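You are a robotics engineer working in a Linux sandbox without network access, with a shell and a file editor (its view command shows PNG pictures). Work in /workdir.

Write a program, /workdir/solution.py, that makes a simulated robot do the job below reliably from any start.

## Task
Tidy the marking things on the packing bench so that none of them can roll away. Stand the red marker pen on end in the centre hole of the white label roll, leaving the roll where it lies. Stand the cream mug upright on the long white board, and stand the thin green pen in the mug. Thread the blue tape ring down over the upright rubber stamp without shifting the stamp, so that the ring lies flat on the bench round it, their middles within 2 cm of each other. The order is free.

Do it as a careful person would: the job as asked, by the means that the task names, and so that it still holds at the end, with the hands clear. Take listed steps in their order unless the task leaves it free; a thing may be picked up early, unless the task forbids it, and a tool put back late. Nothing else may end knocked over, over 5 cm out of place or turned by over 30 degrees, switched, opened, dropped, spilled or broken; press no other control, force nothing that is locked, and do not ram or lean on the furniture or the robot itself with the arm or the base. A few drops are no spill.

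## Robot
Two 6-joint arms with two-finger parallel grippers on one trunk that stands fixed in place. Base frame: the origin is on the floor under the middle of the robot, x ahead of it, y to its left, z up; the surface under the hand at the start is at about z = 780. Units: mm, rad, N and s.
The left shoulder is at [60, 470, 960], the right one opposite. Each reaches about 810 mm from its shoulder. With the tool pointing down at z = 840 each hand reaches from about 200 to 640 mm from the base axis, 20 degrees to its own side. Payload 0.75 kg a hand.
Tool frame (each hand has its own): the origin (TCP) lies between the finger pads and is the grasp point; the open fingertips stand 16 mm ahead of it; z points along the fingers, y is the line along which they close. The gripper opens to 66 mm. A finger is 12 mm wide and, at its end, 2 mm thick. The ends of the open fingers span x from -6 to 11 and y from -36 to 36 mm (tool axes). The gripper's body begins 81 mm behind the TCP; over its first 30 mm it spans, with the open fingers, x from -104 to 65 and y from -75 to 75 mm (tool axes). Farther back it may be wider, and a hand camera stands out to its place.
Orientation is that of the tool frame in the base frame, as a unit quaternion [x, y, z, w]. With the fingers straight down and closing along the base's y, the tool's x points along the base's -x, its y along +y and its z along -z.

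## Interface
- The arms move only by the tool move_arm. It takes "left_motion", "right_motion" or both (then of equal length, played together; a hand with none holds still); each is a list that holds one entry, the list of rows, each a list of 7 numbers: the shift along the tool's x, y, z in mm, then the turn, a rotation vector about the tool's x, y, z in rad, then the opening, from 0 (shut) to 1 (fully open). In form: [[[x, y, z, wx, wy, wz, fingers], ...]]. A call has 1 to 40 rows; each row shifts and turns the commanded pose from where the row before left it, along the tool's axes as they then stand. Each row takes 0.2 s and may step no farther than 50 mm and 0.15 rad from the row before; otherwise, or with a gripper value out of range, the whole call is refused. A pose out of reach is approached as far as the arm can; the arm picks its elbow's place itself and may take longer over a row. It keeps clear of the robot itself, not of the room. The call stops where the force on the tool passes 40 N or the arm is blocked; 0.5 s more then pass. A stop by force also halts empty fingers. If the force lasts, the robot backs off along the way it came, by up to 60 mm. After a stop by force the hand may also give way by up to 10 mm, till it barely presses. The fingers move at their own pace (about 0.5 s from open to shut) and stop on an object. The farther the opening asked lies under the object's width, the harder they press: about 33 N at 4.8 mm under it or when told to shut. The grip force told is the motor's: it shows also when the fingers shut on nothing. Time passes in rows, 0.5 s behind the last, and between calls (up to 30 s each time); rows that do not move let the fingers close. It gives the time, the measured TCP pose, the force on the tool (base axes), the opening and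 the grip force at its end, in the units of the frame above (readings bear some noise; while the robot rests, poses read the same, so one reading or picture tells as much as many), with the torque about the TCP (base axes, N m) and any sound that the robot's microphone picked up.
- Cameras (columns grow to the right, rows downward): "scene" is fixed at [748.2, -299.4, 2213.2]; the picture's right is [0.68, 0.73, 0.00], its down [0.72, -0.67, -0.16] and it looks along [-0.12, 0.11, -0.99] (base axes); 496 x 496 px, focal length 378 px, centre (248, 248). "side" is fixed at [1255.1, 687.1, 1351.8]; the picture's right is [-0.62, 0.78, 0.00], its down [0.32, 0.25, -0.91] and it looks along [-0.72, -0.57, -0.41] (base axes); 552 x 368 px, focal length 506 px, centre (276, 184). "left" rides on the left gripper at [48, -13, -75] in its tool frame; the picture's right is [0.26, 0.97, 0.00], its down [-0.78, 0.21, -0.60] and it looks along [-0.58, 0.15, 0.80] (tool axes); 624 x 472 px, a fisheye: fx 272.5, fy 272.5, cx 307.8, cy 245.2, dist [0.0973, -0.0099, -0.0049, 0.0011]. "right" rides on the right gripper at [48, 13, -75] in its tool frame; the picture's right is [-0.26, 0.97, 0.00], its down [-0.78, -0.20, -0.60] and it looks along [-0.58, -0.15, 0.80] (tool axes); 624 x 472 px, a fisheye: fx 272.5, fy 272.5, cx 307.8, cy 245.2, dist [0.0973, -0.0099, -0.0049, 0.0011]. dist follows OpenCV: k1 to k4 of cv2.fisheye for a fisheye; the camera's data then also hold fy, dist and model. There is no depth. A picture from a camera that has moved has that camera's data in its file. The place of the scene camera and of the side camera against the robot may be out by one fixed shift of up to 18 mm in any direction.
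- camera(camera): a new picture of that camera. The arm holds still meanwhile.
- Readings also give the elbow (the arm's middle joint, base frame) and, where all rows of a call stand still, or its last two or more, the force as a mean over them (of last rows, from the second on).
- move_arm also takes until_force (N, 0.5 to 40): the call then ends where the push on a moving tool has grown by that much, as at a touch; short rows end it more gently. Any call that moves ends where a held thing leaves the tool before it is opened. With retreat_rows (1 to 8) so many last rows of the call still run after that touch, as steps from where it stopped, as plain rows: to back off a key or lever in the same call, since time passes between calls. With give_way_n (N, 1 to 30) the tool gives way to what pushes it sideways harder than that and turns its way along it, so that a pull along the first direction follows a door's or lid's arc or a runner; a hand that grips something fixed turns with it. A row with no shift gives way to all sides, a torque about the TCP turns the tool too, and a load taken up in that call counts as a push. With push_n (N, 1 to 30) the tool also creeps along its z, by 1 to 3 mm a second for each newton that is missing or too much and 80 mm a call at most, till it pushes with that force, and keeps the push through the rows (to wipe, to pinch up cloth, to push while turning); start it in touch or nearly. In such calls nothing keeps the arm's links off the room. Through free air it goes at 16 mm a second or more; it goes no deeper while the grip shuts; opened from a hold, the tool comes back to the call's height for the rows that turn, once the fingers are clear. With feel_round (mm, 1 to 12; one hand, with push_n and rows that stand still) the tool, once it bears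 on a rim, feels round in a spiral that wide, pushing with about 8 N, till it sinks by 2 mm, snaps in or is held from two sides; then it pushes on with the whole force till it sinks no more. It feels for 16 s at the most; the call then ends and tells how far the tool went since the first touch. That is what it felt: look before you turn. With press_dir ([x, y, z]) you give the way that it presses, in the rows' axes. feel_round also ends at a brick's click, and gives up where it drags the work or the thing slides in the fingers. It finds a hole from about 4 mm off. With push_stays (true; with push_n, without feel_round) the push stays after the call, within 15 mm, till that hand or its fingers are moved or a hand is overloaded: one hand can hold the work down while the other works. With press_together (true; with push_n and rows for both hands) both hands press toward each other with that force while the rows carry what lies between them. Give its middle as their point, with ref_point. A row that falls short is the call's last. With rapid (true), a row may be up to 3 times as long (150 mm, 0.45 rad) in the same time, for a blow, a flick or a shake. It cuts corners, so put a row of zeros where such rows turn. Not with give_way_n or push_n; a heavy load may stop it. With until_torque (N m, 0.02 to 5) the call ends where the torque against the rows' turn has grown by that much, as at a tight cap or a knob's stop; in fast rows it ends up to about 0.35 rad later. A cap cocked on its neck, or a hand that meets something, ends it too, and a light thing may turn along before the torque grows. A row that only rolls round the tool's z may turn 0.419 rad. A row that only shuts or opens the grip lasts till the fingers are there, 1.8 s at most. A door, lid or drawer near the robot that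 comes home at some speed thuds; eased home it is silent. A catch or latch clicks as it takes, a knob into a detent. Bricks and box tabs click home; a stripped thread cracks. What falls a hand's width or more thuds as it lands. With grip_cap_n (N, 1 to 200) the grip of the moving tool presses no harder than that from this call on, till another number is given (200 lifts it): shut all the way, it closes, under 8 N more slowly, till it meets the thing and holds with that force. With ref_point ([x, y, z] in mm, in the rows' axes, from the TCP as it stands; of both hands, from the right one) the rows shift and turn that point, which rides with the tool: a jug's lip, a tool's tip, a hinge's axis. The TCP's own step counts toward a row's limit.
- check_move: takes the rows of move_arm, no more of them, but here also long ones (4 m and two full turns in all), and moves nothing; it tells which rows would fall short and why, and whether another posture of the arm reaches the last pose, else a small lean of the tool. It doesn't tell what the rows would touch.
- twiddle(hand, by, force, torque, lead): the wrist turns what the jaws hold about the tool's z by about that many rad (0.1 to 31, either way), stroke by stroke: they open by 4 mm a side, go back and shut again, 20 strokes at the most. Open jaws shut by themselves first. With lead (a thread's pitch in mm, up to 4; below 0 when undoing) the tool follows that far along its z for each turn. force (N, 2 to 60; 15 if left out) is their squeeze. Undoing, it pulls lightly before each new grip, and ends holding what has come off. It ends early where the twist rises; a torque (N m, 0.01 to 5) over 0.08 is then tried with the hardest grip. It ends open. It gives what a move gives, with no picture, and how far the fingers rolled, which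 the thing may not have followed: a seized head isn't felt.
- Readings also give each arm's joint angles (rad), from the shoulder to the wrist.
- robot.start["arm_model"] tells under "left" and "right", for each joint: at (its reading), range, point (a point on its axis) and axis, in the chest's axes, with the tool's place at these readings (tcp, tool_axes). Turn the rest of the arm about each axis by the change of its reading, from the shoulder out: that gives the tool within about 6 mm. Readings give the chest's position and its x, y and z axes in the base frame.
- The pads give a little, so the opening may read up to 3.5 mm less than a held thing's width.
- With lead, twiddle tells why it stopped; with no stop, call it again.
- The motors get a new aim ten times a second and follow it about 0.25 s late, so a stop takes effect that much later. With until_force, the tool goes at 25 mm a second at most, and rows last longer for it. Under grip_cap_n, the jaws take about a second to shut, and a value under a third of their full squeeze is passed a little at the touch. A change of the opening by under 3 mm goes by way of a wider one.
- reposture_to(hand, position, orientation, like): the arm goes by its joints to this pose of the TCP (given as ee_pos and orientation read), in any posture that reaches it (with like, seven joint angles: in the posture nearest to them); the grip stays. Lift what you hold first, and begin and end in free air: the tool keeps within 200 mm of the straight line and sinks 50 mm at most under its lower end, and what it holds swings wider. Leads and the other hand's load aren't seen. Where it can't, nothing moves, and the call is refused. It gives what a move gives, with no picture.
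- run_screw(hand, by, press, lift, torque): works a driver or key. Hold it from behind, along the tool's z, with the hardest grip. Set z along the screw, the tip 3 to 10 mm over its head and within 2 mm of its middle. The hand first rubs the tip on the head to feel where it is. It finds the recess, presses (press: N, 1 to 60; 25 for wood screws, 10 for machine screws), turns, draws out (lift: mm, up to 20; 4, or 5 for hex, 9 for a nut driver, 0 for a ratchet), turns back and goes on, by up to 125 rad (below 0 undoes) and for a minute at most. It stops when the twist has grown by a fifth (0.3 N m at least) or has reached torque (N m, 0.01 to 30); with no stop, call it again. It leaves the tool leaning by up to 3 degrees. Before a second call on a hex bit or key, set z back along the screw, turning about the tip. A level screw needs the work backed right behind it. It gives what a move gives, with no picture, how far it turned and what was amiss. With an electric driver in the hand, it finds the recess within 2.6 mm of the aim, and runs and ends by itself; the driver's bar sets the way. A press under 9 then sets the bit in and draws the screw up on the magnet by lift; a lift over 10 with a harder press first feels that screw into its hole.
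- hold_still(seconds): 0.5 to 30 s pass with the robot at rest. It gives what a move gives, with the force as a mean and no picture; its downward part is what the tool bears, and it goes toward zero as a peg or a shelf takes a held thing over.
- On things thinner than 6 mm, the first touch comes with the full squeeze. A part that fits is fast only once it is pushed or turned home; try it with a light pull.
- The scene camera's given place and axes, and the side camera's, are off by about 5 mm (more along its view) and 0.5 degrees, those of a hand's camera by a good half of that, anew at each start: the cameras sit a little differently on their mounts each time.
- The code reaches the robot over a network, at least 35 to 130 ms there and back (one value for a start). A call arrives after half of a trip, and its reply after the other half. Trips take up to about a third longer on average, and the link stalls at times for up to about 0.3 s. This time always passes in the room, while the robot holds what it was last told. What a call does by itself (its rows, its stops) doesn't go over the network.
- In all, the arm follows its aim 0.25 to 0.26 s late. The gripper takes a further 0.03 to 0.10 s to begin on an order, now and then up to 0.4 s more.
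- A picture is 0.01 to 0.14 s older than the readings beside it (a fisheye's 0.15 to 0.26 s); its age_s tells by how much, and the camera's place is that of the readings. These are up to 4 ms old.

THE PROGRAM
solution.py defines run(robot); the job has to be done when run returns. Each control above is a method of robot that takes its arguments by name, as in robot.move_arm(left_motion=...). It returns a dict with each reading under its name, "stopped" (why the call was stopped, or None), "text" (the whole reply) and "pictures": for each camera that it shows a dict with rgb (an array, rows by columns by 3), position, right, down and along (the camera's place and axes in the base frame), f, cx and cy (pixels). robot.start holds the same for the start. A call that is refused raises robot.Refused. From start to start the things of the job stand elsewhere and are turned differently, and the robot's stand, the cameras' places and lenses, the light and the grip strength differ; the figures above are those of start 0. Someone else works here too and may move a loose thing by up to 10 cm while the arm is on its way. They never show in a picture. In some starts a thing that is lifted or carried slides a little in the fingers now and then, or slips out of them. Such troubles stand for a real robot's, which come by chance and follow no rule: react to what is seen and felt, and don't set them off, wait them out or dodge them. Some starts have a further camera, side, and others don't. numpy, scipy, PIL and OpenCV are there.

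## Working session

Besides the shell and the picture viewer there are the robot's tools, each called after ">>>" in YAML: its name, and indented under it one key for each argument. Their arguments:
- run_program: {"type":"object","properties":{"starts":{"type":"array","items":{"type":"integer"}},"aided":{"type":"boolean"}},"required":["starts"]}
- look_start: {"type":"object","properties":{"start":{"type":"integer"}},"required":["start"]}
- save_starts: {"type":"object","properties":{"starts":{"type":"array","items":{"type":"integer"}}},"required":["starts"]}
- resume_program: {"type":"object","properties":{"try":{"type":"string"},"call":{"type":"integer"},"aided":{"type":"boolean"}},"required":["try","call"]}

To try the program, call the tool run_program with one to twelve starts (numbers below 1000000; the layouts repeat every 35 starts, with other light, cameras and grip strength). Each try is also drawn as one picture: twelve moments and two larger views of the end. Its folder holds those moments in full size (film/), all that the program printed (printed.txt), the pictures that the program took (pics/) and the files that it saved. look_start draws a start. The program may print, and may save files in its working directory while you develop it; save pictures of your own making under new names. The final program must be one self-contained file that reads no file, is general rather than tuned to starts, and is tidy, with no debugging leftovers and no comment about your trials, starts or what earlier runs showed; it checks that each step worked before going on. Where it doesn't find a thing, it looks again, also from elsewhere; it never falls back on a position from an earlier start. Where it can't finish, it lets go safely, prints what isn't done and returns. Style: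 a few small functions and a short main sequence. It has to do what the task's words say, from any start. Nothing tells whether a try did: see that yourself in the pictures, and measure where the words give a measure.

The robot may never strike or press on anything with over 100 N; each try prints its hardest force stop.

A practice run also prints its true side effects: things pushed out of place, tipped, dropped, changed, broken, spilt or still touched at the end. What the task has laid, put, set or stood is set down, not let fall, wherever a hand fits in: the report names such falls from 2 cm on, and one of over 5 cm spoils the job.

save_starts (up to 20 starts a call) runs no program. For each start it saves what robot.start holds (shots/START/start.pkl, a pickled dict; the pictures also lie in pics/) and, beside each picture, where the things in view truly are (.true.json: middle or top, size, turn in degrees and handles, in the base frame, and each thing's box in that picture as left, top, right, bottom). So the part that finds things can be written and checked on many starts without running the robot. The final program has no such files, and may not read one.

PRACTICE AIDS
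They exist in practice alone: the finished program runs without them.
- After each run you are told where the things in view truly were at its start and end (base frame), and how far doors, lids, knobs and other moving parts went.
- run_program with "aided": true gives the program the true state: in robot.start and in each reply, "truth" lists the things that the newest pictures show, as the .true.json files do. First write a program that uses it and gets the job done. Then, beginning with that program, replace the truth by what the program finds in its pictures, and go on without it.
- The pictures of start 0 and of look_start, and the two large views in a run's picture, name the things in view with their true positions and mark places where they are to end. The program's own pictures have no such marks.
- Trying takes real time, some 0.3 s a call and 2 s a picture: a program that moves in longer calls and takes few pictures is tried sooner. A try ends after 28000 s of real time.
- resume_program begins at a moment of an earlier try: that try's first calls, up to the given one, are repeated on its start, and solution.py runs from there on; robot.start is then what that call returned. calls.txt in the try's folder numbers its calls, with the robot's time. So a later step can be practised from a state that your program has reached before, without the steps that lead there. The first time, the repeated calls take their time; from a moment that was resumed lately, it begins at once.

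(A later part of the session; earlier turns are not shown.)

```bash
cd /workdir && wc -l src/*.py dev/*.py && cat build.sh && python3 dev/log.py 008_start10 | head -100
```

```text
  126 src/a_geom.py
  162 src/b_shapes.py
  175 src/c_view.py
  162 src/d_map.py
   77 src/e_arm.py
  129 src/f_plan.py
  108 src/g_cell.py
  179 src/h_work.py
   32 dev/dims.py
    3 dev/ed.py
   36 dev/errm.py
   18 dev/fing.py
   28 dev/fing2.py
   11 dev/fr.py
   19 dev/fr2.py
   16 dev/fr3.py
   28 dev/kin.py
   37 dev/lib.py
   22 dev/log.py
   14 dev/mont.py
   17 dev/pen.py
   10 dev/ra.py
   22 dev/rl.py
   19 dev/shape.py
   19 dev/summ.py
   22 dev/sysid.py
   21 dev/t_diag.py
   26 dev/t_plan.py
   10 dev/t_start.py
   63 dev/tail.py
  120 dev/vis0.py
 1731 total
#!/bin/bash
cd /workdir; cat src/[a-z]_*.py > solution.py; [ "$1" = final ] || cat dev/tail.py >> solution.py; python3 -c "import ast;ast.parse(open('/workdir/solution.py').read())"; wc -l solution.py
#0 LOOK0 scene ['tape', 'roll', 'stamp', 'marker', 'mug', 'board', 'pen'] fNone mug q0.9 [16.5 -20.9 0.5] tilt 0/0|board q1.0 [16.1 -20. 0.] tilt 0/0
#0 LOOK1 left ['tape', 'roll', 'stamp', 'marker', 'mug', 'board', 'pen'] f1.0 mug q0.87 [7.1 0.1 0.5] tilt 0/0|board q0.99 [6.7 -0.8 0.] tilt 0/0
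#0 LOOK2 right ['tape', 'roll', 'stamp', 'marker', 'mug', 'board', 'pen'] f0.97 mug q1.0 [4.8 -0.8 0.5] tilt 0/0|board q1.0 [4.7 -2.5 0.] tilt 0/0
EXP 0 [0. 0. -1.]
#1 r look_at/use/park/travel p[274,-560,1034] F[13,-4,7] w=65.9 
#2 l _run/insp/travel p[446,436,1054] F[-16,-2,-9] w=65.9 
#3 LOOK3 left ['mug'] f1.0 mug q0.98 [3.4 -2.2 0.7] tilt 0/0 
PLAN left None 0.15 lean 0 [-0.31 0.21 2.12 0. 0.81 -0.86] grip [66. 0. 54.] -> [385. 411. 834.] 0 [-0.18 0.19 2.15 0. 0.8 -0.] 0.0s
PLAN none right None 0.0s
#4 l _run/approach/travel p[379,366,931] F[15,-3,0] w=35.9 
#5 LOOK4 left [] f0.98 mug q0.71 [2.9 -1.4 0.7] tilt 0/0 
#6 l _run/approach/move p[380,366,870] F[3,-2,6] w=35.9  miss [1.4 -2.2 -1.2]
#7 LOOK5 left [] f0.73 mug q0.7 [1.8 -0.9 0.6] tilt 0/0 
#8 l _run/approach/move p[379,370,837] F[3,-1,7] w=35.9  miss [-0.7 0.3 0.5]
#9 LOOK6 left [] f0.88 mug q0.7 [1.4 -1.1 0.6] tilt 0/0 
#10 l _run_module_as_main/_run_code/<module>/_run/grip p[379,369,836] F[6,-2,8] w=13.7 
#11 l _run/move p[374,371,861] F[-2,0,-13] w=13.7  miss [-4.4 2.3 -6.6]
#12 LOOK7 left [] f0.75 MISSED ['mug']
#14 l _run/move p[413,370,864] F[-18,3,0] w=13.7  miss [-0.8 -1.5 2.7]
#15 l _run/move p[377,369,864] F[15,-4,-4] w=13.7  miss [4.9 -0.1 1.2]
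#16 LOOK8 left [] f0.8 MISSED ['mug']
PLAN left None 0.14 lean 4 [-0.27 0.14 2.1 -0.08 0.92 -0.83] grip [67. -1. 54.] -> [385. 413. 834.] 0 [-0.17 0.19 2.15 -0. 0.8 0.] 0.0s
#17 l _run/place/lower/travel p[380,412,875] F[12,-3,-7] w=13.7 
#18 LOOK9 left [] f0.85 MISSED ['mug']
#19 l place/lower/move p[382,412,867] F[0,2,12] w=13.7  miss [0.1 -0.1 5.3]
#20 LOOK10 left [] f0.7 MISSED ['mug']
#21 l lower/settle/move p[382,412,860] F[-1,2,10] w=13.7  miss [-0.1 -0.3 -1.4]
#22 l place/lower/move p[384,412,836] F[2,0,13] w=13.7  miss [1.4 -1.2 1.3]
#23 LOOK11 left [] f0.75 MISSED ['mug']
#24 l <module>/_run/place/let_go/grip p[383,412,833] F[-4,0,3] w=31.6 
#25 l place/let_go/move p[380,413,928] F[-2,1,-9] w=31.6  miss [-1.6 3.3 -7.]
EXP -25 [-0.42 0. -0.91]
#26 LOOK12 left ['mug'] f1.0 mug q0.81 [34.8 7.6 0.5] tilt 0/0 
#27 l _run/insp/travel p[451,400,1061] F[-17,3,-9] w=31.6 
#28 LOOK13 left ['mug'] f1.0 mug q0.82 [35.6 7.1 0.7] tilt 0/0 
PLAN none left None 0.0s
PLAN none right None 0.0s
no
EXP 25 [-0.42 0. -0.91]
#29 l _run/insp/travel p[450,395,1063] F[-8,2,-4] w=31.6 
#30 LOOK14 left ['mug'] f1.0 mug q0.81 [36. 7.3 0.7] tilt 0/0 
PLAN none left None 0.0s
PLAN none right None 0.0s
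no
EXP -45 [-0.71 0. -0.71]
#31 l _run/insp/travel p[451,395,1065] F[-18,2,-11] w=31.6 
#32 LOOK15 left ['mug'] f1.0 mug q0.89 [3.5 -1.8 0.6] tilt 0/0 
PLAN none left None 0.0s
PLAN none right None 0.0s
no
EXP 45 [-0.71 0. -0.71]
#33 l _run/insp/travel p[451,397,1065] F[5,-1,2] w=31.6 
#34 LOOK16 left ['mug'] f1.0 mug q0.88 [3.8 -1.8 0.7] tilt 0/0 
PLAN none left None 0.0s
PLAN none right None 0.0s
no
```

```bash
cd /workdir && cat src/a_geom.py src/b_shapes.py src/c_view.py
```

```text
"""Tidy the packing bench: mug on the board, pen in the mug, tape round the stamp, marker in the roll.

The things are found by fitting their outlines to the pictures. One Kalman filter holds their poses
together with the errors of the arms and cameras, so that every look also calibrates the robot.
Poses are 4 x 4 matrices; lengths are in mm and angles in rad.
"""
import copy
from collections import namedtuple

import cv2
import numpy as np
from numpy.linalg import inv, norm
from scipy.ndimage import maximum_filter1d, uniform_filter1d
from scipy.spatial.transform import Rotation

BENCH_Z = 780.0
X, Y, Z = np.eye(3)


class Trouble(Exception):
    """A step did not work out."""


# ---------------------------------------------------------------- geometry

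def unit(v):
    return v / (norm(v, axis=-1, keepdims=True) + 1e-12)


def dot(a, b):
    return np.sum(a * b, axis=-1)


def ramp(value, zero, one):
    return np.clip((value - zero) / (one - zero), 0, 1)


def frame(position=(0, 0, 0), axes=np.eye(3)):
    """A pose, or a stack of poses, from positions and rotation matrices."""
    position = np.asarray(position, float)
    pose = np.zeros(np.broadcast_shapes(position.shape[:-1], axes.shape[:-2]) + (4, 4))
    pose[..., :3, :3], pose[..., :3, 3], pose[..., 3, 3] = axes, position, 1
    return pose


def turn(axis, angle):
    vectors = np.asarray(angle, float)[..., None] * axis
    return frame(axes=Rotation.from_rotvec(vectors.reshape(-1, 3)).as_matrix().reshape(vectors.shape + (3,)))


def twist(step):
    return frame(step[..., :3], Rotation.from_rotvec(step[..., 3:6]).as_matrix())


def step_between(a, b):
    """The shift and rotation vector that lead from pose a to pose b, in the axes of a."""
    change = inv(a) @ b
    return np.r_[change[:3, 3], Rotation.from_matrix(change[:3, :3]).as_rotvec()]


def apart(a, b):
    """How far two poses are apart, counting a turn by the way that it makes at 50 mm."""
    return norm(step_between(a, b) * [1, 1, 1, 50, 50, 50])


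def apply(pose, points):
    return np.atleast_2d(points) @ np.swapaxes(pose[..., :3, :3], -1, -2) + pose[..., None, :3, 3]


def raised(pose, height):
    return frame(np.multiply.outer(height, Z)) @ pose


def around(count):
    return np.arange(count) * 2 * np.pi / count


def circle(radius, z, count):
    return np.c_[radius * np.cos(around(count)), radius * np.sin(around(count)), np.full(count, z)]


def grid(*values):
    return np.stack(np.meshgrid(*values, indexing="ij"), -1).reshape(-1, len(values)).astype(float)


# ---------------------------------------------------------------- the arm's build

UPPER_ARM, FOREARM, WRIST_TO_TCP, ELBOW_OFFSET = 305.85, 300.0, 199.8, 0.1958
# The joints' working ranges, which leave out a straight elbow and a straight wrist.
JOINT_LOW = np.array([-1.6, -1.2, 0.53, -3.0, 0.17, -3.0])
JOINT_HIGH = np.array([1.6, 1.2, 2.8, 3.0, 2.15, 3.0])
FULL_OPENING = 66.0
FINGERS_DOWN = turn(Y, np.pi)
# Cross-sections of a finger from tip to root: z, then the span in x and in y (counted from its pad).
FINGER = np.array([[15, -1.5, 7.5, 0, 2.5], [-43, -23, 22.5, 4, 23], [-53, -27, 29, 6, 27],
                   [-61, -24, 20, 7, 27], [-81, -24, 20, 7, 27]], float)


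def forward(shoulder, q):
    """The tool's pose at the joint angles q, and how far each joint lifts the TCP per rad."""
    base, upper, fore, roll, pitch, spin = turn(np.array([Z, Y, Y, Z, Y, Z]), q + [0, ELBOW_OFFSET, q[1], 0, 0, 0])
    elbow = shoulder + (base @ upper)[:3, 2] * UPPER_ARM
    wrist = frame(elbow) @ base @ fore @ frame(Z * FOREARM) @ roll
    tool = wrist @ pitch @ spin @ frame(Z * WRIST_TO_TCP)
    axes = [Z, base[:3, 1], base[:3, 1], wrist[:3, 2], wrist[:3, 1], tool[:3, 2]]
    pivots = [shoulder, shoulder, elbow] + 3 * [wrist[:3, 3]]
    return tool, np.cross(axes, tool[:3, 3] - pivots)[:, 2]


def inverse(shoulder, pose):
    """The joint angles, elbow up, for a pose or a stack of poses; out of reach the arm is stretched towards it."""
    wrist = pose[..., :3, 3] - pose[..., :3, 2] * WRIST_TO_TCP - shoulder
    span = np.clip(norm(wrist, axis=-1), 50, UPPER_ARM + FOREARM - 2.5)
    swing, slope = np.arctan2(wrist[..., 1], wrist[..., 0]), np.arccos(unit(wrist)[..., 2])
    upper = slope - np.arccos((UPPER_ARM ** 2 + span ** 2 - FOREARM ** 2) / (2 * UPPER_ARM * span)) - ELBOW_OFFSET
    fore = slope + np.arccos((FOREARM ** 2 + span ** 2 - UPPER_ARM ** 2) / (2 * FOREARM * span))
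    rest = turn(Y, -np.nan_to_num(fore)) @ turn(Z, -swing) @ pose
    return np.stack([swing, upper, fore - upper, np.arctan2(rest[..., 1, 2], rest[..., 0, 2]),
                     np.arccos(np.clip(rest[..., 2, 2], -1, 1)), np.arctan2(rest[..., 2, 1], -rest[..., 2, 0])], -1)


def finger_corners(sections, width, side):
    return np.array([[(x, side * (y + width / 2), z) for x in (x0, x1) for y in (y0, y1)]
                     for z, x0, x1, y0, y1 in sections])


# ---------------------------------------------------------------- the things' shapes

# Colour weights that give a higher value inside an edge than outside it, and whether that holds only against the bench.
LIGHT, RED, BLUE, OLIVE = np.array([[1, -0.2, 0, 1], [0.8, -0.8, 0, 1], [0, -1, 1, 1], [1.3, -0.1, -1.2, 1]])
BROWN, DARK = np.array([[0.8, 0, -0.8, 0], [-0.5, -0.5, 0, 0]])
FINGER_LINES = [((-2.5, 0.1, 11.5), (-12, 2.7, -14), (-1, -1, 0)), ((7.6, 3.5, 12), (13.5, 12.5, -14), (1, 1, 0)),
                ((0, 0, 14.4), (6, 0, 14.6), (0, -1, 0))]


def edge(points, tangents, outward, colour):
    """Rows of edge points: position, tangent, outward direction and colour weights."""
    return np.hstack([*np.broadcast_arrays(points, tangents, outward), np.tile(colour, (len(points), 1))])


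def ring(radius, z, colour, count=48):
    spokes = circle(1, 0, count)
    return edge(circle(radius, z, count), np.cross(Z, spokes), spokes, colour)


def rim(eye, radius, z, up, colour, count=48):
    """The part of a cylinder's upper (up = 1) or lower (up = -1) edge that lies on its outline."""
    rows = ring(radius, z, colour, count)
    on_outline = (dot(rows[:, 6:9], eye - rows[:, :3]) > 0) != (up * (eye[2] - z) > 0)
    rows[:, 8] = up
    return rows[on_outline]


def band(eye, radius, z, up, colour):
    """The visible part of a change of colour round a rod."""
    rows = ring(radius, z, colour, 20)
    facing = dot(rows[:, 6:9], unit(eye - rows[:, :3])) > 0.3
    rows[:, 6:9] = up * Z
    return rows[facing]


def flanks(eye, line, radius, colour):
    """Both sides of a round bar that follows a line of points."""
    tangents = unit(np.gradient(line, axis=0))
    to_eye = eye - line - tangents * dot(eye - line, tangents)[:, None]
    lean = np.minimum(radius / (norm(to_eye, axis=1, keepdims=True) + 1e-9), 1)
    sides = [unit(to_eye) * lean + side * np.cross(tangents, unit(to_eye)) * np.sqrt(1 - lean ** 2) for side in (1, -1)]
    return np.vstack([edge(line + radius * out, tangents, out, colour)[lean[:, 0] < 0.8] for out in sides])


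def shaft(eye, radius, low, high, colour):
    return flanks(eye, np.linspace(low * Z, high * Z, 2 + int(high - low) // 5), radius, colour)


def dome(eye, radius, z, colour):
    """The outline of the upper part of a ball."""
    towards, lean = unit(eye - z * Z), radius / norm(eye - z * Z)
    across = unit(np.cross(towards, Z + 1e-3 * X))
    spokes = circle(1, 0, 32) @ [across, np.cross(towards, across), towards]
    normals = spokes * np.sqrt(max(1 - lean ** 2, 0)) + towards * lean
    return edge(z * Z + radius * normals, np.cross(towards, spokes), normals, colour)[normals[:, 2] > -0.3]


def block(eye, half_x, half_y, low, high, colour):
    """The level edges of a box that lie on its outline."""
    rows = []
    for out, depth, length in ((X, half_x, half_y), (-X, half_x, half_y), (Y, half_y, half_x), (-Y, half_y, half_x)):
        tangent, (z, up) = np.cross(Z, out), (low, -Z) if out @ eye > depth else (high, Z)
        line = np.linspace(-0.85, 0.85, int(2 * length ** 0.5))[:, None] * length * tangent
        rows.append(edge(out * depth + z * Z + line, tangent, out + up, colour))
    return np.vstack(rows)


def drum(eye, radius, low, high, colour):
    return np.vstack([rim(eye, radius, low, -1, colour), rim(eye, radius, high, 1, colour),
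                      shaft(eye, radius, low + 4, high - 4, colour)])


def finger_edges(width):
    """The straight edges that outline both fingers near their tips."""
    rows = []
    for start, end, out in FINGER_LINES:
        for side in ([1, 1, 1], [1, -1, 1]):
            line = (np.linspace(start, end, 10) + Y * width / 2) * side
            rows.append(edge(line, unit(line[1] - line[0]), np.multiply(out, side), DARK))
    return np.vstack(rows)


def tube(inner, outer, low, high):
    """A solid round the z axis, as the function that gives the signed distance of points from it."""
    def distance(p):
        radius = np.hypot(p[..., 0], p[..., 1])
        across = np.maximum(radius - outer, inner - radius) if inner else radius - outer
        return beyond(across, np.maximum(low - p[..., 2], p[..., 2] - high))
    return distance


def box(low, high):
    return lambda p: beyond(*(np.maximum(low[i] - p[..., i], p[..., i] - high[i]) for i in range(3)))


def beyond(*gaps):
    return np.sqrt(sum(np.maximum(gap, 0) ** 2 for gap in gaps)) + np.minimum(np.maximum.reduce(gaps), 0)


def halo(radius, low, high):
    """Points just outside the outline of a standing cylinder that is seen from its +x side."""
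    points = circle(radius, high, 12)
    points[points[:, 0] > 1, 2] = low
    return points


# outline: eye position -> edge rows. solids: for clearance and for what hides what.
# colours: (colour, points on the thing) for the search. border: points that show the bench, with x towards the eye.
# rest: how it lies on the bench. turns: in how many headings it is sought. symmetry: its order about z.
# berth: at this distance from the first of its coloured points there is mostly bench.
Shape = namedtuple("Shape", "outline solids colours border rest turns symmetry berth thickness", defaults=[0])
HANDLE = np.array([[39 + 33 * np.cos(a), 0, 54 + 29 * np.sin(a)] for a in np.linspace(-1.2, 1.2, 9)])
SHAPES = {
    "tape": Shape(
        lambda eye: [drum(eye, 56, 0, 25, BLUE), ring(41.1, 25, BROWN), ring(37.8, 25, DARK, 24)],
        [tube(38, 56, 0, 25)], [("blue", circle(49, 25, 16))], halo(66, 0, 25), frame(), 24, 72, 45, 20),
    "roll": Shape(
        lambda eye: [drum(eye, 43.1, 0, 42.3, LIGHT), ring(14.4, 42.3, BROWN, 24), ring(12.2, 42.3, DARK, 24)],
        [tube(12.4, 43, 0, 42)], [("pale", circle(31, 42, 12)), ("shade", [[0, 0, 42]])],
        halo(53, 0, 42), frame(), 1, 72, 75),
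    "stamp": Shape(
        lambda eye: [dome(eye, 16, 61.3, LIGHT), block(eye, 30.9, 15.2, 4.3, 16, LIGHT)],
        [box((-31, -16, 0), (31, 16, 18)), tube(0, 10, 18, 48), lambda p: norm(p - 61.3 * Z, axis=-1) - 16],
        [("wood", [[0, 0, 62], [0, 0, 35]]), ("wood", grid([-23, 0, 23], [-7, 7], [15]))],
        np.r_[halo(42, 0, 62), grid([0], [-36, 36], [62])], frame(), 12, 2, 55),
    "marker": Shape(
        lambda eye: [shaft(eye, 8.6, -55, 17, LIGHT), shaft(eye, 8.9, 26, 60, RED), shaft(eye, 8.5, -66, -60, RED),
                     rim(eye, 8.2, -67.5, -1, RED, 20), rim(eye, 6, 67.5, 1, RED, 10),
                     band(eye, 8.6, -58.7, 1, RED), band(eye, 8.6, 19.7, -1, DARK)],
        [tube(0, 9, -67.5, 67.5)],
        [("red", grid([0], [0], [45, 32, 58])), ("pale", grid([0], [0], [-48, -35, -20, -5, 10]))],
        np.r_[grid([0], [-17, 17], [-55, -25, 5, 35, 60]), grid([0], [0], [-82, 82])],
        frame(8.8 * Z) @ turn(Y, np.pi / 2), 72, 1, 30, 17),
    "mug": Shape(
        lambda eye: [drum(eye, 39, 4, 94, LIGHT), ring(35, 94, DARK, 24), flanks(eye, HANDLE, 5.5, LIGHT)],
        [tube(35, 39, 0, 95), tube(0, 39, 0, 7), box((39, -6, 20), (77, 6, 88))],
        [("cream", np.r_[circle(36, 94, 12), HANDLE[2:8]]), ("thing", np.r_[circle(22, 94, 4), circle(28, 10, 8)])],
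        halo(50, 0, 95), frame(), 6, 1, 100, 8),
    "board": Shape(
        lambda eye: [block(eye, 70.8, 185.3, 0, 15.5, LIGHT)],
        [box((-71, -186, 0), (71, 186, 16))], [("pale", grid([0, -55, 55], [0, -170, -85, 85, 170], [16]))],
        np.r_[grid([-92, 92], np.linspace(-170, 170, 7), [8]), grid([-50, 0, 50], [-208, 208], [8])], frame(), 48, 2, 170),
    "pen": Shape(
        lambda eye: [shaft(eye, 5, -57, 52, OLIVE), shaft(eye, 1.8, -68, -64, OLIVE), rim(eye, 1.6, -70.3, -1, OLIVE, 8),
                     band(eye, 5, 20, -1, DARK), shaft(eye, 3.2, 57, 58, OLIVE)],
        [tube(0, 5.5, -71, 71)],
        [("black", grid([0], [0], [38, 27, 49])), ("olive", grid([0], [0], [-55, -44, -33, -22, -2, 7, 16]))],
        np.r_[grid([0], [-14, 14], [-55, -30, -5, 20, 45]), grid([0], [0], [-84, 84])],
        frame(5 * Z) @ turn(Y, np.pi / 2), 72, 1, 18, 10),
}


def distance_to(name, pose, points):
    local = apply(inv(pose), points)
    return np.minimum.reduce([solid(local) for solid in SHAPES[name].solids])


def hull(name):
    """Points that span a thing."""
    return np.vstack(SHAPES[name].outline(np.array([-300, 0, -300])) + SHAPES[name].outline(np.array([300, 0, 300])))[:, :3]


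# ---------------------------------------------------------------- seeing

Fit = namedtuple("Fit", "pose information pull quality good surprise")
SCATTER = np.random.default_rng(0).normal(0, 1.4, (2500, 6))


def sample(image, pixels):
    """The image's values at pixel positions in an array of any shape; zero outside the image."""
    flat = pixels.reshape(-1, 2).astype(np.float32)
    rows = np.resize(flat, (len(flat) // 1024 + 1, 1024, 2))
    values = cv2.remap(image, rows, None, cv2.INTER_LINEAR).reshape((-1,) + image.shape[2:])
    return values[:len(flat)].reshape(pixels.shape[:-1] + image.shape[2:])


def camera_pose(picture):
    axes = np.transpose([picture["right"], picture["down"], picture["along"]])
    return frame(picture["position"], Rotation.from_matrix(axes).as_matrix())


def colour_maps(rgb):
    """How well each pixel fits each colour, judged against the green of the bench around it."""
    r, g, b = np.moveaxis(cv2.GaussianBlur(rgb, (0, 0), 0.5), 2, 0)
    top = np.maximum.reduce([r, g, b]) + 20
    teal = ((g + b) / 2 - r) / top
    green = ((teal > 0.15) & (b < g + 5) & (b > 0.55 * g)).astype(np.float32) + 1e-4
    usual_teal, usual_g, usual_b = (cv2.blur(v * green, (41, 41)) / cv2.blur(green, (41, 41)) for v in (teal, g, b))
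    light = np.average(g, weights=green)
    blue, red = ramp((b - g) / top, 0.06, 0.18), ramp((r - g) / top, 0.25, 0.4)
    bench = ramp(teal / np.maximum(usual_teal, 0.15), 0.4, 0.75) * (1 - blue)
    warm = ramp((r - g) / top, 0.05, 0.11) * ramp((r - b) / top, 0.18, 0.28)
    plain = (1 - bench) * (1 - blue) * (1 - red)
    dull = ramp(teal / np.maximum(usual_teal, 0.15), 0.85, 0.55) * ramp(b / (usual_b + 1), 1.2, 0.95) * (1 - warm)
    maps = dict(bench=bench, thing=plain, blue=blue, red=red, wood=warm * (1 - red),
                pale=plain * (1 - warm) * ramp(r / light, 0.65, 0.9), cream=plain * ramp(r / light, 0.5, 0.8),
                shade=(1 - bench) * ramp(b / light, 0.9, 0.65), olive=dull * ramp((g - r) / top, 0.03, 0.15),
                black=dull * ramp(g / (usual_g + 1), 0.9, 0.55))
    return {name: value.astype(np.float32) for name, value in maps.items()}


class View:
    """One picture, with the camera's pose as it was read and the part that the fingers leave free."""

    def __init__(self, camera, picture):
        self.camera, self.picture = camera, picture
        self.rgb = picture["rgb"].astype(np.float32)
        self.colours = colour_maps(self.rgb)
        self.read_pose = camera_pose(picture)
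        self.free = np.ones(self.rgb.shape[:2], np.float32)

    def project(self, points):
        """The pixels of points given in the camera's frame."""
        picture, radius = self.picture, np.hypot(points[..., 0], points[..., 1]) + 1e-9
        angle = np.minimum(np.arctan2(radius, points[..., 2]), 1.5)
        if picture.get("model") == "fisheye":
            spread = angle * np.polyval([*picture["dist"][::-1], 1], angle ** 2)
        else:
            spread = np.tan(angle)
        focal = [picture["f"], picture.get("fy", picture["f"])]
        return points[..., :2] * (spread / radius)[..., None] * focal + [picture["cx"] - 0.5, picture["cy"] - 0.5]

    def hide_fingers(self, tool, width):
        """Mask the fingers, given the tool's pose in the camera's frame, and the fisheye's dark corners."""
        rows, columns = np.indices(self.free.shape)
        lens_edge = self.project(np.array([np.tan(1.08), 0, 1]))[0] - self.picture["cx"]
        self.free[np.hypot(columns - self.picture["cx"], rows - self.picture["cy"]) > lens_edge] = 0
        sections = np.vstack([np.linspace(a, b, 5) for a, b in zip(FINGER, FINGER[1:])])
        for side in (1, -1):
            pixels = self.project(apply(tool, finger_corners(sections, width, side))).astype(np.int32)
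            for pair in zip(pixels, pixels[1:]):
                cv2.fillConvexPoly(self.free, cv2.convexHull(np.vstack(pair)), 0)
        self.free = cv2.erode(self.free, np.ones((9, 9)))

    def agreement(self, colour, points, hidden=0.6):
        pixels = self.project(points)
        free = sample(self.free, pixels)
        return np.mean(free * sample(self.colours[colour], pixels) + (1 - free) * hidden, axis=-1)

    def likeness(self, name, poses):
        """How well the colours fit the thing at each of these poses in the camera's frame, from 0 to 1."""
        shape, eyes = SHAPES[name], inv(poses)[..., :3, 3]
        facing = poses if name == "board" else poses @ turn(Z, np.arctan2(eyes[..., 1], eyes[..., 0]))
        inside = [self.agreement(colour, apply(poses, points)) for colour, points in shape.colours]
        border = self.agreement("bench", apply(facing, shape.border))
        return np.prod(0.1 + 0.9 * np.array(inside), axis=0) * border ** (4 if name == "pen" else 1.5)

    def search(self, name, camera):
        """The few poses on the bench at which the colours fit the thing best."""
        shape, to_camera = SHAPES[name], inv(camera)
        colour, points = shape.colours[0]
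        key, pitch = apply(shape.rest, points)[0], 3 + shape.berth ** 2 / 2000
        spots = grid(np.arange(170, 1000, pitch), np.arange(-700, 750, pitch), [BENCH_Z + key[2]])
        spots = spots[unit(camera[:3, 3] - spots)[:, 2] > 0.3]
        spots = spots[self.agreement(colour, apply(to_camera, spots)[:, None], hidden=0) > 0.5]
        spots = spots[self.agreement("bench", apply(to_camera, spots[:, None] + circle(shape.berth, -key[2] / 2, 12))) > 0.45]
        if not len(spots):
            return []
        poses = np.array([frame(spots) @ heading @ frame(-key) for heading in turn(Z, around(shape.turns))])
        poses = np.vstack([row[self.agreement(colour, apply(to_camera @ row @ shape.rest, points)) > 0.55] for row in poses])
        scores = np.r_[self.likeness(name, to_camera @ poses @ shape.rest)] if len(poses) else np.zeros(1)
        found = []
        while len(found) < 5 and scores.max() > 0.02:
            best = poses[scores.argmax()]
            scores[norm(poses[..., :3, 3] - best[:3, 3], axis=-1) < 20] = 0
            nearby = np.vstack(frame(grid(*2 * [pitch * np.arange(-2, 3) / 2], [0]))[:, None] @ best @ turn(Z, around(72)) @ shape.rest)
            rows = np.vstack(shape.outline((inv(best @ shape.rest) @ camera)[:3, 3]))
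            fits = self.likeness(name, to_camera @ nearby)
            found.append((fits.max(), nearby[np.argmax(fits * (0.3 + self.clarity(to_camera @ nearby, rows)))]))
        return [pose for score, pose in sorted(found, key=lambda entry: -entry[0])[:3] if score > 0.15]

    def contrast(self, inner, outer, rows, on_bench):
        """The strength of the rows' edges between pairs of pixels; against other grounds than the bench any change counts."""
        change = sample(self.rgb, inner) - sample(self.rgb, outer)
        strength = np.where(on_bench | (rows[..., 12] == 0), dot(change, rows[..., 9:12]), 0.7 * norm(change, axis=-1))
        return strength * (sample(self.free, inner) * sample(self.free, outer) > 0.99)

    def clarity(self, poses, rows):
        """How much of an outline shows roughly at each of these poses."""
        margin = rows[:, 6:9] * (2 + 0.003 * norm(poses[0, :3, 3]))
        inner, outer = (self.project(apply(poses, rows[:, :3] + side * margin)) for side in (-1, 1))
        return ramp(self.contrast(inner, outer, rows, sample(self.colours["bench"], outer) > 0.5), 5, 40).mean(axis=1)

    def match(self, pose, rows, reach):
        """Seek each edge point along its normal.

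        Gives the offsets in pixels, their slopes by a twist and by the bloom of bright things into dark ones,
        which points were found, and which should have been.
        """
        points = rows[:, :3]
        pixels = self.project(apply(pose, points))
        slopes = np.stack([self.project(apply(pose, points + 0.01 * axis)) - pixels for axis in (X, Y, Z)], -1) * 100
        normals = unit(dot(slopes, rows[:, None, 3:6]))[:, ::-1] * [1, -1]
        normals *= np.sign(dot(normals, dot(slopes, rows[:, None, 6:9])))[:, None]
        steps = np.arange(-reach - 1.5, reach + 1.6, 0.5)
        line = pixels[:, None] + normals[:, None] * steps[:, None]
        on_bench = sample(self.colours["bench"], line[:, -1]) > 0.5
        drops = self.contrast(line[:, :-4], line[:, 4:], rows[:, None], on_bench[:, None])
        before, here, after = drops[:, :-2], drops[:, 1:-1], drops[:, 2:]
        peaks = np.where((here >= before) & (here > after), here, 0)
        best = np.arange(len(rows)), np.argmax(peaks * np.exp(-0.5 * (steps[3:-3] / reach) ** 2), axis=1)
        fine = (after - before)[best] / (2 * np.abs(2 * here - before - after)[best] + 1e-6)
        pull, bloom = np.einsum("ij,ijk->ik", normals, slopes), np.round(rows[:, 9:12].sum(axis=1))
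        plain = on_bench | (rows[:, 12] == 0)
        return (steps[3:-3][best[1]] + 0.5 * np.clip(fine, -1, 1), np.c_[pull, np.cross(points, pull), bloom * plain],
                peaks[best] > 12, plain)

    def fit(self, outline, expected, covariance, start):
        """Fit an outline to the picture's edges, drawn towards the expected pose by its covariance."""
        pose, prior, bloom = start, inv(covariance), 0.0
        scale = self.picture["f"] / norm(pose[:3, 3])
        for reach in np.maximum(min(9 * scale, 16) * np.array([1, 1, 0.7, 0.45, 0.3, 0, 0]), 2.5):
            rows, share = outline(pose)
            if share < 0.2:
                return Fit(pose, None, None, 0.0, False, np.inf)
            offsets, slopes, found, plain = self.match(pose, rows, reach)
            misses = offsets - bloom * slopes[:, 6]
            weights = found * min(scale, 1) * (5 / reach) ** 2 / (1 + (3 * misses / reach) ** 2) ** 2
            information = slopes.T @ (weights[:, None] * slopes) + np.diag([0] * 6 + [8.0])
            pull = slopes.T @ (weights * offsets) + np.r_[prior @ step_between(pose, expected), 0]
            step = np.linalg.solve(information + np.pad(prior, (0, 1)), pull)
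            pose, bloom = pose @ twist(step), step[6]
        information = information[:6, :6] - np.outer(information[6, :6], information[6, :6]) / information[6, 6]
        hits, change = found & (np.abs(offsets - slopes @ step) < 0.9 + 0.2 * scale), step_between(expected, pose)
        quality = np.average(hits, weights=1.0 + (hits | plain))
        return Fit(pose, information, prior @ change, quality, quality > 0.72 - 0.15 * share, np.sqrt(change @ prior @ change))

    def best_fit(self, outline, expected, covariance):
        """Fit from the expected pose and, unless that is convincing, from the most promising poses round it."""
        fits = [self.fit(outline, expected, covariance, expected)]
        if fits[0].information is not None and fits[0].quality < 0.92:
            starts = expected @ twist(SCATTER @ np.linalg.cholesky(covariance).T)
            promise = self.clarity(starts, outline(expected)[0])
            fits += [self.fit(outline, expected, covariance, start) for start in starts[np.argsort(-promise)[:3]]]
        return max(fits, key=lambda fit: fit.quality - 0.015 * fit.surprise)
```

```bash
cd /workdir && cat src/d_map.py src/e_arm.py
```

```text
# ---------------------------------------------------------------- knowing where everything is

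# Expected errors of an arm: camera mount, joint zeros, sag, joint play, shoulder place, and a rest that drifts as it moves.
MOUNT, ZEROS, SAG, PLAY, STAND, DRIFT = (slice(*span) for span in ((0, 6), (6, 12), (12, 18), (18, 24), (24, 27), (27, 33)))
ARM_ERRORS = np.r_[[2.5] * 3, [0.005] * 3, 0.02, 0.015, 0.02, 0.05, 0.04, 0.04, [3e-5] * 6,
                   0.003, 0.001, 0.002, 0.006, 0.003, 0.006, [1.5] * 3, [0.9] * 3, [0.005] * 3]
SCENE_ERRORS = np.r_[12, 12, 15, [0.01] * 3]
ANYWHERE = (30, 30, 0.3, 0.003, 0.003, 0.15)
IN_HAND = (2, 2, 2, 0.04, 0.04, 0.04)
SLID = (7, 7, 7, 0.15, 0.15, 0.15)
AT_GOAL = (7, 7, 2, 0.05, 0.05, 0.15)
SURPRISE = 5.5


class Map:
    """A Kalman filter over the things' poses and the errors of the arms and the cameras."""

    def __init__(self, arms):
        errors = {"scene": SCENE_ERRORS, **{hand: ARM_ERRORS for hand in arms}, **{name: np.ones(6) for name in SHAPES}}
        ends = np.cumsum([len(block) for block in errors.values()])
        self.index = {name: np.arange(end - len(errors[name]), end) for name, end in zip(errors, ends)}
        self.state = np.zeros(ends[-1])
        self.covariance = np.diag(np.concatenate(list(errors.values())) ** 2)
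        self.arms, self.anchors, self.holder = arms, {}, {}
        self.last_pose = {hand: arm.pose for hand, arm in arms.items()}

    def correction(self, hand, q, state=None):
        """The true tool pose in the frame of the tool as it is read at the joint angles q."""
        arm, errors = self.arms[hand], (self.state if state is None else state)[self.index[hand]]
        read, lifts = forward(arm.shoulder, q)
        true, _ = forward(arm.shoulder + errors[STAND], q + errors[ZEROS] + errors[SAG] * lifts + errors[PLAY] * arm.play)
        return inv(read) @ true @ twist(errors[DRIFT])

    def tool(self, hand, state=None):
        return self.arms[hand].pose @ self.correction(hand, self.arms[hand].q, state)

    def camera(self, view, state=None):
        mount = twist((self.state if state is None else state)[self.index[view.camera][MOUNT]])
        if view.camera not in self.arms:
            return view.read_pose @ mount
        return self.tool(view.camera, state) @ self.arms[view.camera].mount @ mount

    def pose(self, name, state=None):
        pose = self.anchors[name] @ twist((self.state if state is None else state)[self.index[name]])
        return self.tool(self.holder[name], state) @ pose if name in self.holder else pose

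    def resting(self, *but):
        """The poses of the known things that no hand holds."""
        return {name: self.pose(name) for name in self.anchors if name not in self.holder and name not in but}

    def loosen(self, index, keep, covariance):
        """Keep only a share of what is known of some states."""
        self.state[index] *= keep
        self.covariance[index] *= keep
        self.covariance[:, index] *= keep
        self.covariance[np.ix_(index, index)] += (1 - keep ** 2) * covariance

    def drift(self, hand):
        """Forget the arm's unexplained errors by as much as it has moved since its last picture."""
        way = norm(step_between(self.last_pose[hand], self.arms[hand].pose) * [1, 1, 1, 200, 200, 200])
        self.loosen(self.index[hand][DRIFT], np.exp(-way / 400), np.diag(ARM_ERRORS[DRIFT] ** 2))
        self.last_pose[hand] = self.arms[hand].pose

    def assume(self, name, pose, errors, hand=None):
        """Start afresh with a thing at this pose, with errors along and about the base's axes."""
        self.holder.pop(name, None)
        self.anchors[name] = inv(self.tool(hand)) @ pose if hand else pose
        if hand:
            self.holder[name] = hand
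        axes = np.kron(np.eye(2), pose[:3, :3])
        self.loosen(self.index[name], 0, axes.T @ np.diag(np.square(errors)) @ axes)

    def forget(self, name):
        self.anchors.pop(name, None)
        self.holder.pop(name, None)

    def expect(self, view, name, state):
        """A thing's pose in the camera's frame (with no name, the tool's), its slopes by the state, and its covariance."""
        def seen(state):
            return inv(self.camera(view, state)) @ (self.pose(name, state) if name else self.tool(view.camera, state))
        pose, slopes = seen(state), np.zeros((6, len(state)))
        for i in np.r_[self.index[view.camera], self.index.get(name, slice(0))]:
            slopes[:, i] = step_between(pose, seen(state + 1e-7 * (np.arange(len(state)) == i))) * 1e7
        model_error = np.r_[[0.2 + 0.0015 * norm(pose[:3, 3])] * 3, [0.008] * 3]
        return pose, slopes, slopes @ self.covariance @ slopes.T + np.diag(model_error ** 2)

    def update(self, view, name, fit):
        state = self.state
        for _ in range(2):
            pose, slopes, covariance = self.expect(view, name, state)
            gain = self.covariance @ slopes.T @ inv(np.eye(6) + fit.information @ covariance)
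            miss = step_between(fit.pose, pose) + slopes @ (self.state - state)
            state = self.state + gain @ (fit.pull - fit.information @ miss)
        self.covariance -= gain @ fit.information @ slopes @ self.covariance
        self.state, self.covariance = state, (self.covariance + self.covariance.T) / 2

    def outline(self, view, name):
        """A function that gives, for a pose, the thing's edge rows that nothing hides, and their share of all."""
        others = {other: inv(self.camera(view)) @ self.pose(other) for other in self.anchors if other != name}

        def visible_edges(pose):
            rows = np.vstack(SHAPES[name].outline(inv(pose)[:3, 3]))
            points = apply(pose, rows[:, :3])
            lengths = np.linspace(3, np.minimum(norm(points, axis=1), 200), 60).T
            rays = points[:, None] - unit(points)[:, None] * lengths[..., None]
            visible = (sample(view.free, view.project(points)) > 0.99) & (distance_to(name, pose, rays).min(axis=1) > -1)
            for other, other_pose in others.items():
                if other != "board" and norm(other_pose[:3, 3] - pose[:3, 3]) < 220:
                    visible &= distance_to(other, other_pose, rays).min(axis=1) > 1
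            return rows[visible], visible.mean()
        return visible_edges

    def fit(self, view, name):
        expected, _, covariance = self.expect(view, name, self.state)
        return view.best_fit(self.outline(view, name), expected, covariance)

    def track(self, view, name, rival=0.0):
        """Confirm a thing near where it is expected, if it fits about as well there as its rival, and learn from it."""
        fit = self.fit(view, name)
        confirmed = fit.good and fit.surprise < SURPRISE and fit.quality > rival - 0.08
        if confirmed:
            self.update(view, name, fit)
        return confirmed

    def find(self, view, name):
        """Seek a thing anywhere on the bench; if it has moved, start afresh with it."""
        finds = []
        for pose in view.search(name, self.camera(view)):
            trial = copy.copy(self)
            trial.state, trial.covariance, trial.anchors = self.state.copy(), self.covariance.copy(), dict(self.anchors)
            trial.assume(name, pose, ANYWHERE)
            fit = trial.fit(view, name)
            likeness = view.likeness(name, fit.pose)
            room = clearance(apply(self.camera(view) @ fit.pose, hull(name)), self.resting(name), FURNITURE[1:])
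            if fit.good and likeness > 0.25 and room > -3:
                finds.append((likeness * fit.quality, fit, trial))
        _, fit, trial = max(finds, key=lambda entry: entry[0], default=(0, None, None))
        if name in self.anchors and self.track(view, name, fit.quality if fit else 0):
            return True
        if fit:
            self.state, self.covariance, self.anchors = trial.state, trial.covariance, trial.anchors
            self.update(view, name, fit)
        return bool(fit)

    def observe(self, view, name, sought):
        """Whether a thing shows in the picture; a held one may have slid in the fingers since the last."""
        if name not in self.holder:
            return self.find(view, name) if sought else name in self.anchors and self.track(view, name)
        for errors in (IN_HAND, SLID):
            self.assume(name, self.pose(name), errors, self.holder[name])
            if view.camera == self.holder[name] and self.track(view, name):
                return True
        return False

    def calibrate_mount(self, view, width):
        """Learn from the fingers' outline where the hand's camera really sits."""
        expected, _, covariance = self.expect(view, None, self.state)
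        fit = view.fit(lambda pose: (finger_edges(width), 1.0), expected, covariance, expected)
        if fit.good:
            self.update(view, None, fit)


# ---------------------------------------------------------------- moving an arm

# Friction keeps a joint this far behind its command, and farther by the second value per mm of its lever.
FRICTION, LEVER_FRICTION = np.array([[1.5, 5, 4.5, 1, 1.5, 1], [0, 0.024, 0, 0, 0, 0]]) * 1e-3
ROW_SHIFT, ROW_TURN, MOST_ROWS = 45.0, 0.14, 40
# With the elbow bent less than this, friction alone can read as a force that stops a move.
STRETCHED = 1.05


class Arm:
    """One arm: its readings, and moves along joint paths with the joints' friction made up for."""

    def __init__(self, robot, hand):
        model, chest = robot.start["arm_model"][hand], np.array(robot.start["chest position"])
        tool = frame(chest + model["tcp"], Rotation.from_matrix(np.transpose(model["tool_axes"])).as_matrix())
        self.robot, self.hand, self.shoulder = robot, hand, chest + model["point"][1]
        self.mount = inv(tool) @ camera_pose(robot.start["pictures"][hand])
        self.pose, self.width, self.opening = tool, robot.start[hand + "_grip_width"], FULL_OPENING
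        self.q = self.command = inverse(self.shoulder, tool)
        self.play, self.push, self.offset = np.zeros((3, 6))

    def note(self, pose):
        """Take in a new reading of the tool's pose."""
        q = inverse(self.shoulder, pose)
        self.pose, self.q, self.play = pose, q, np.clip(self.play + (q - self.q) / 0.01, -1, 1)

    def rows(self, commands):
        poses = [forward(self.shoulder, q)[0] for q in commands]
        return np.array([step_between(a, b) for a, b in zip(poses, poses[1:])])

    def send(self, rows):
        """Play rows of steps at the present opening; returns why they were stopped, if they were."""
        rows = np.c_[rows, np.full(len(rows), self.opening / FULL_OPENING)].tolist()
        for first in range(0, len(rows), MOST_ROWS):
            reply = self.robot.move_arm(**{self.hand + "_motion": [rows[first:first + MOST_ROWS]]})
            self.note(frame(reply[self.hand + "_ee_pos"], Rotation.from_quat(reply[self.hand + "_orientation"]).as_matrix()))
            self.width = reply[self.hand + "_grip_width"]
            if reply["stopped"]:
                self.command = self.q
                return reply["stopped"]
        return None

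    def drive(self, path, pace):
        """Pass through these joint angles, easing in and out; returns why the arm was stopped, if it was."""
        path, leads = np.vstack([self.q, np.clip(path, JOINT_LOW, JOINT_HIGH)]), []
        for before, q in zip(path, path[1:]):
            self.push = np.clip(self.push + (q - before) / 0.002, -1, 1)
            leads.append(self.push * (FRICTION + LEVER_FRICTION * np.abs(forward(self.shoulder, q)[1])))
        commands = np.vstack([self.command, path + [leads[0], *leads] + self.offset])
        sizes = norm(self.rows(commands).reshape(-1, 2, 3), axis=2) / [ROW_SHIFT, ROW_TURN]
        way = np.r_[0, np.cumsum(sizes.max(axis=1))] / pace
        count = int(way[-1]) + 3
        speeds = np.minimum(np.minimum(np.arange(count), np.arange(count)[::-1]) * 0.45 + 0.3, 1)
        marks = np.r_[0, np.cumsum(speeds) / speeds.sum(), 1] * way[-1]
        self.command = commands[-1]
        stopped = self.send(self.rows(np.transpose([np.interp(marks, way, joint) for joint in commands.T])))
        if not stopped:
            self.offset = self.command - leads[-1] - self.q
        return stopped

    def follow(self, path, pace):
        """Drive along a path to its end, going on after stops that the stretched arm's friction explains."""
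        for _ in range(4):
            stopped = self.drive(path, pace)
            if not stopped:
                return
            if "force" not in stopped or self.q[2] > STRETCHED:
                break
            path = path[norm(np.subtract(path, self.q), axis=1).argmin():]
        raise Trouble(f"the {self.hand} arm {stopped}")

    def grip(self, opening):
        self.opening = opening
        if self.send(np.zeros((2, 6))):
            self.send(np.zeros((2, 6)))
```

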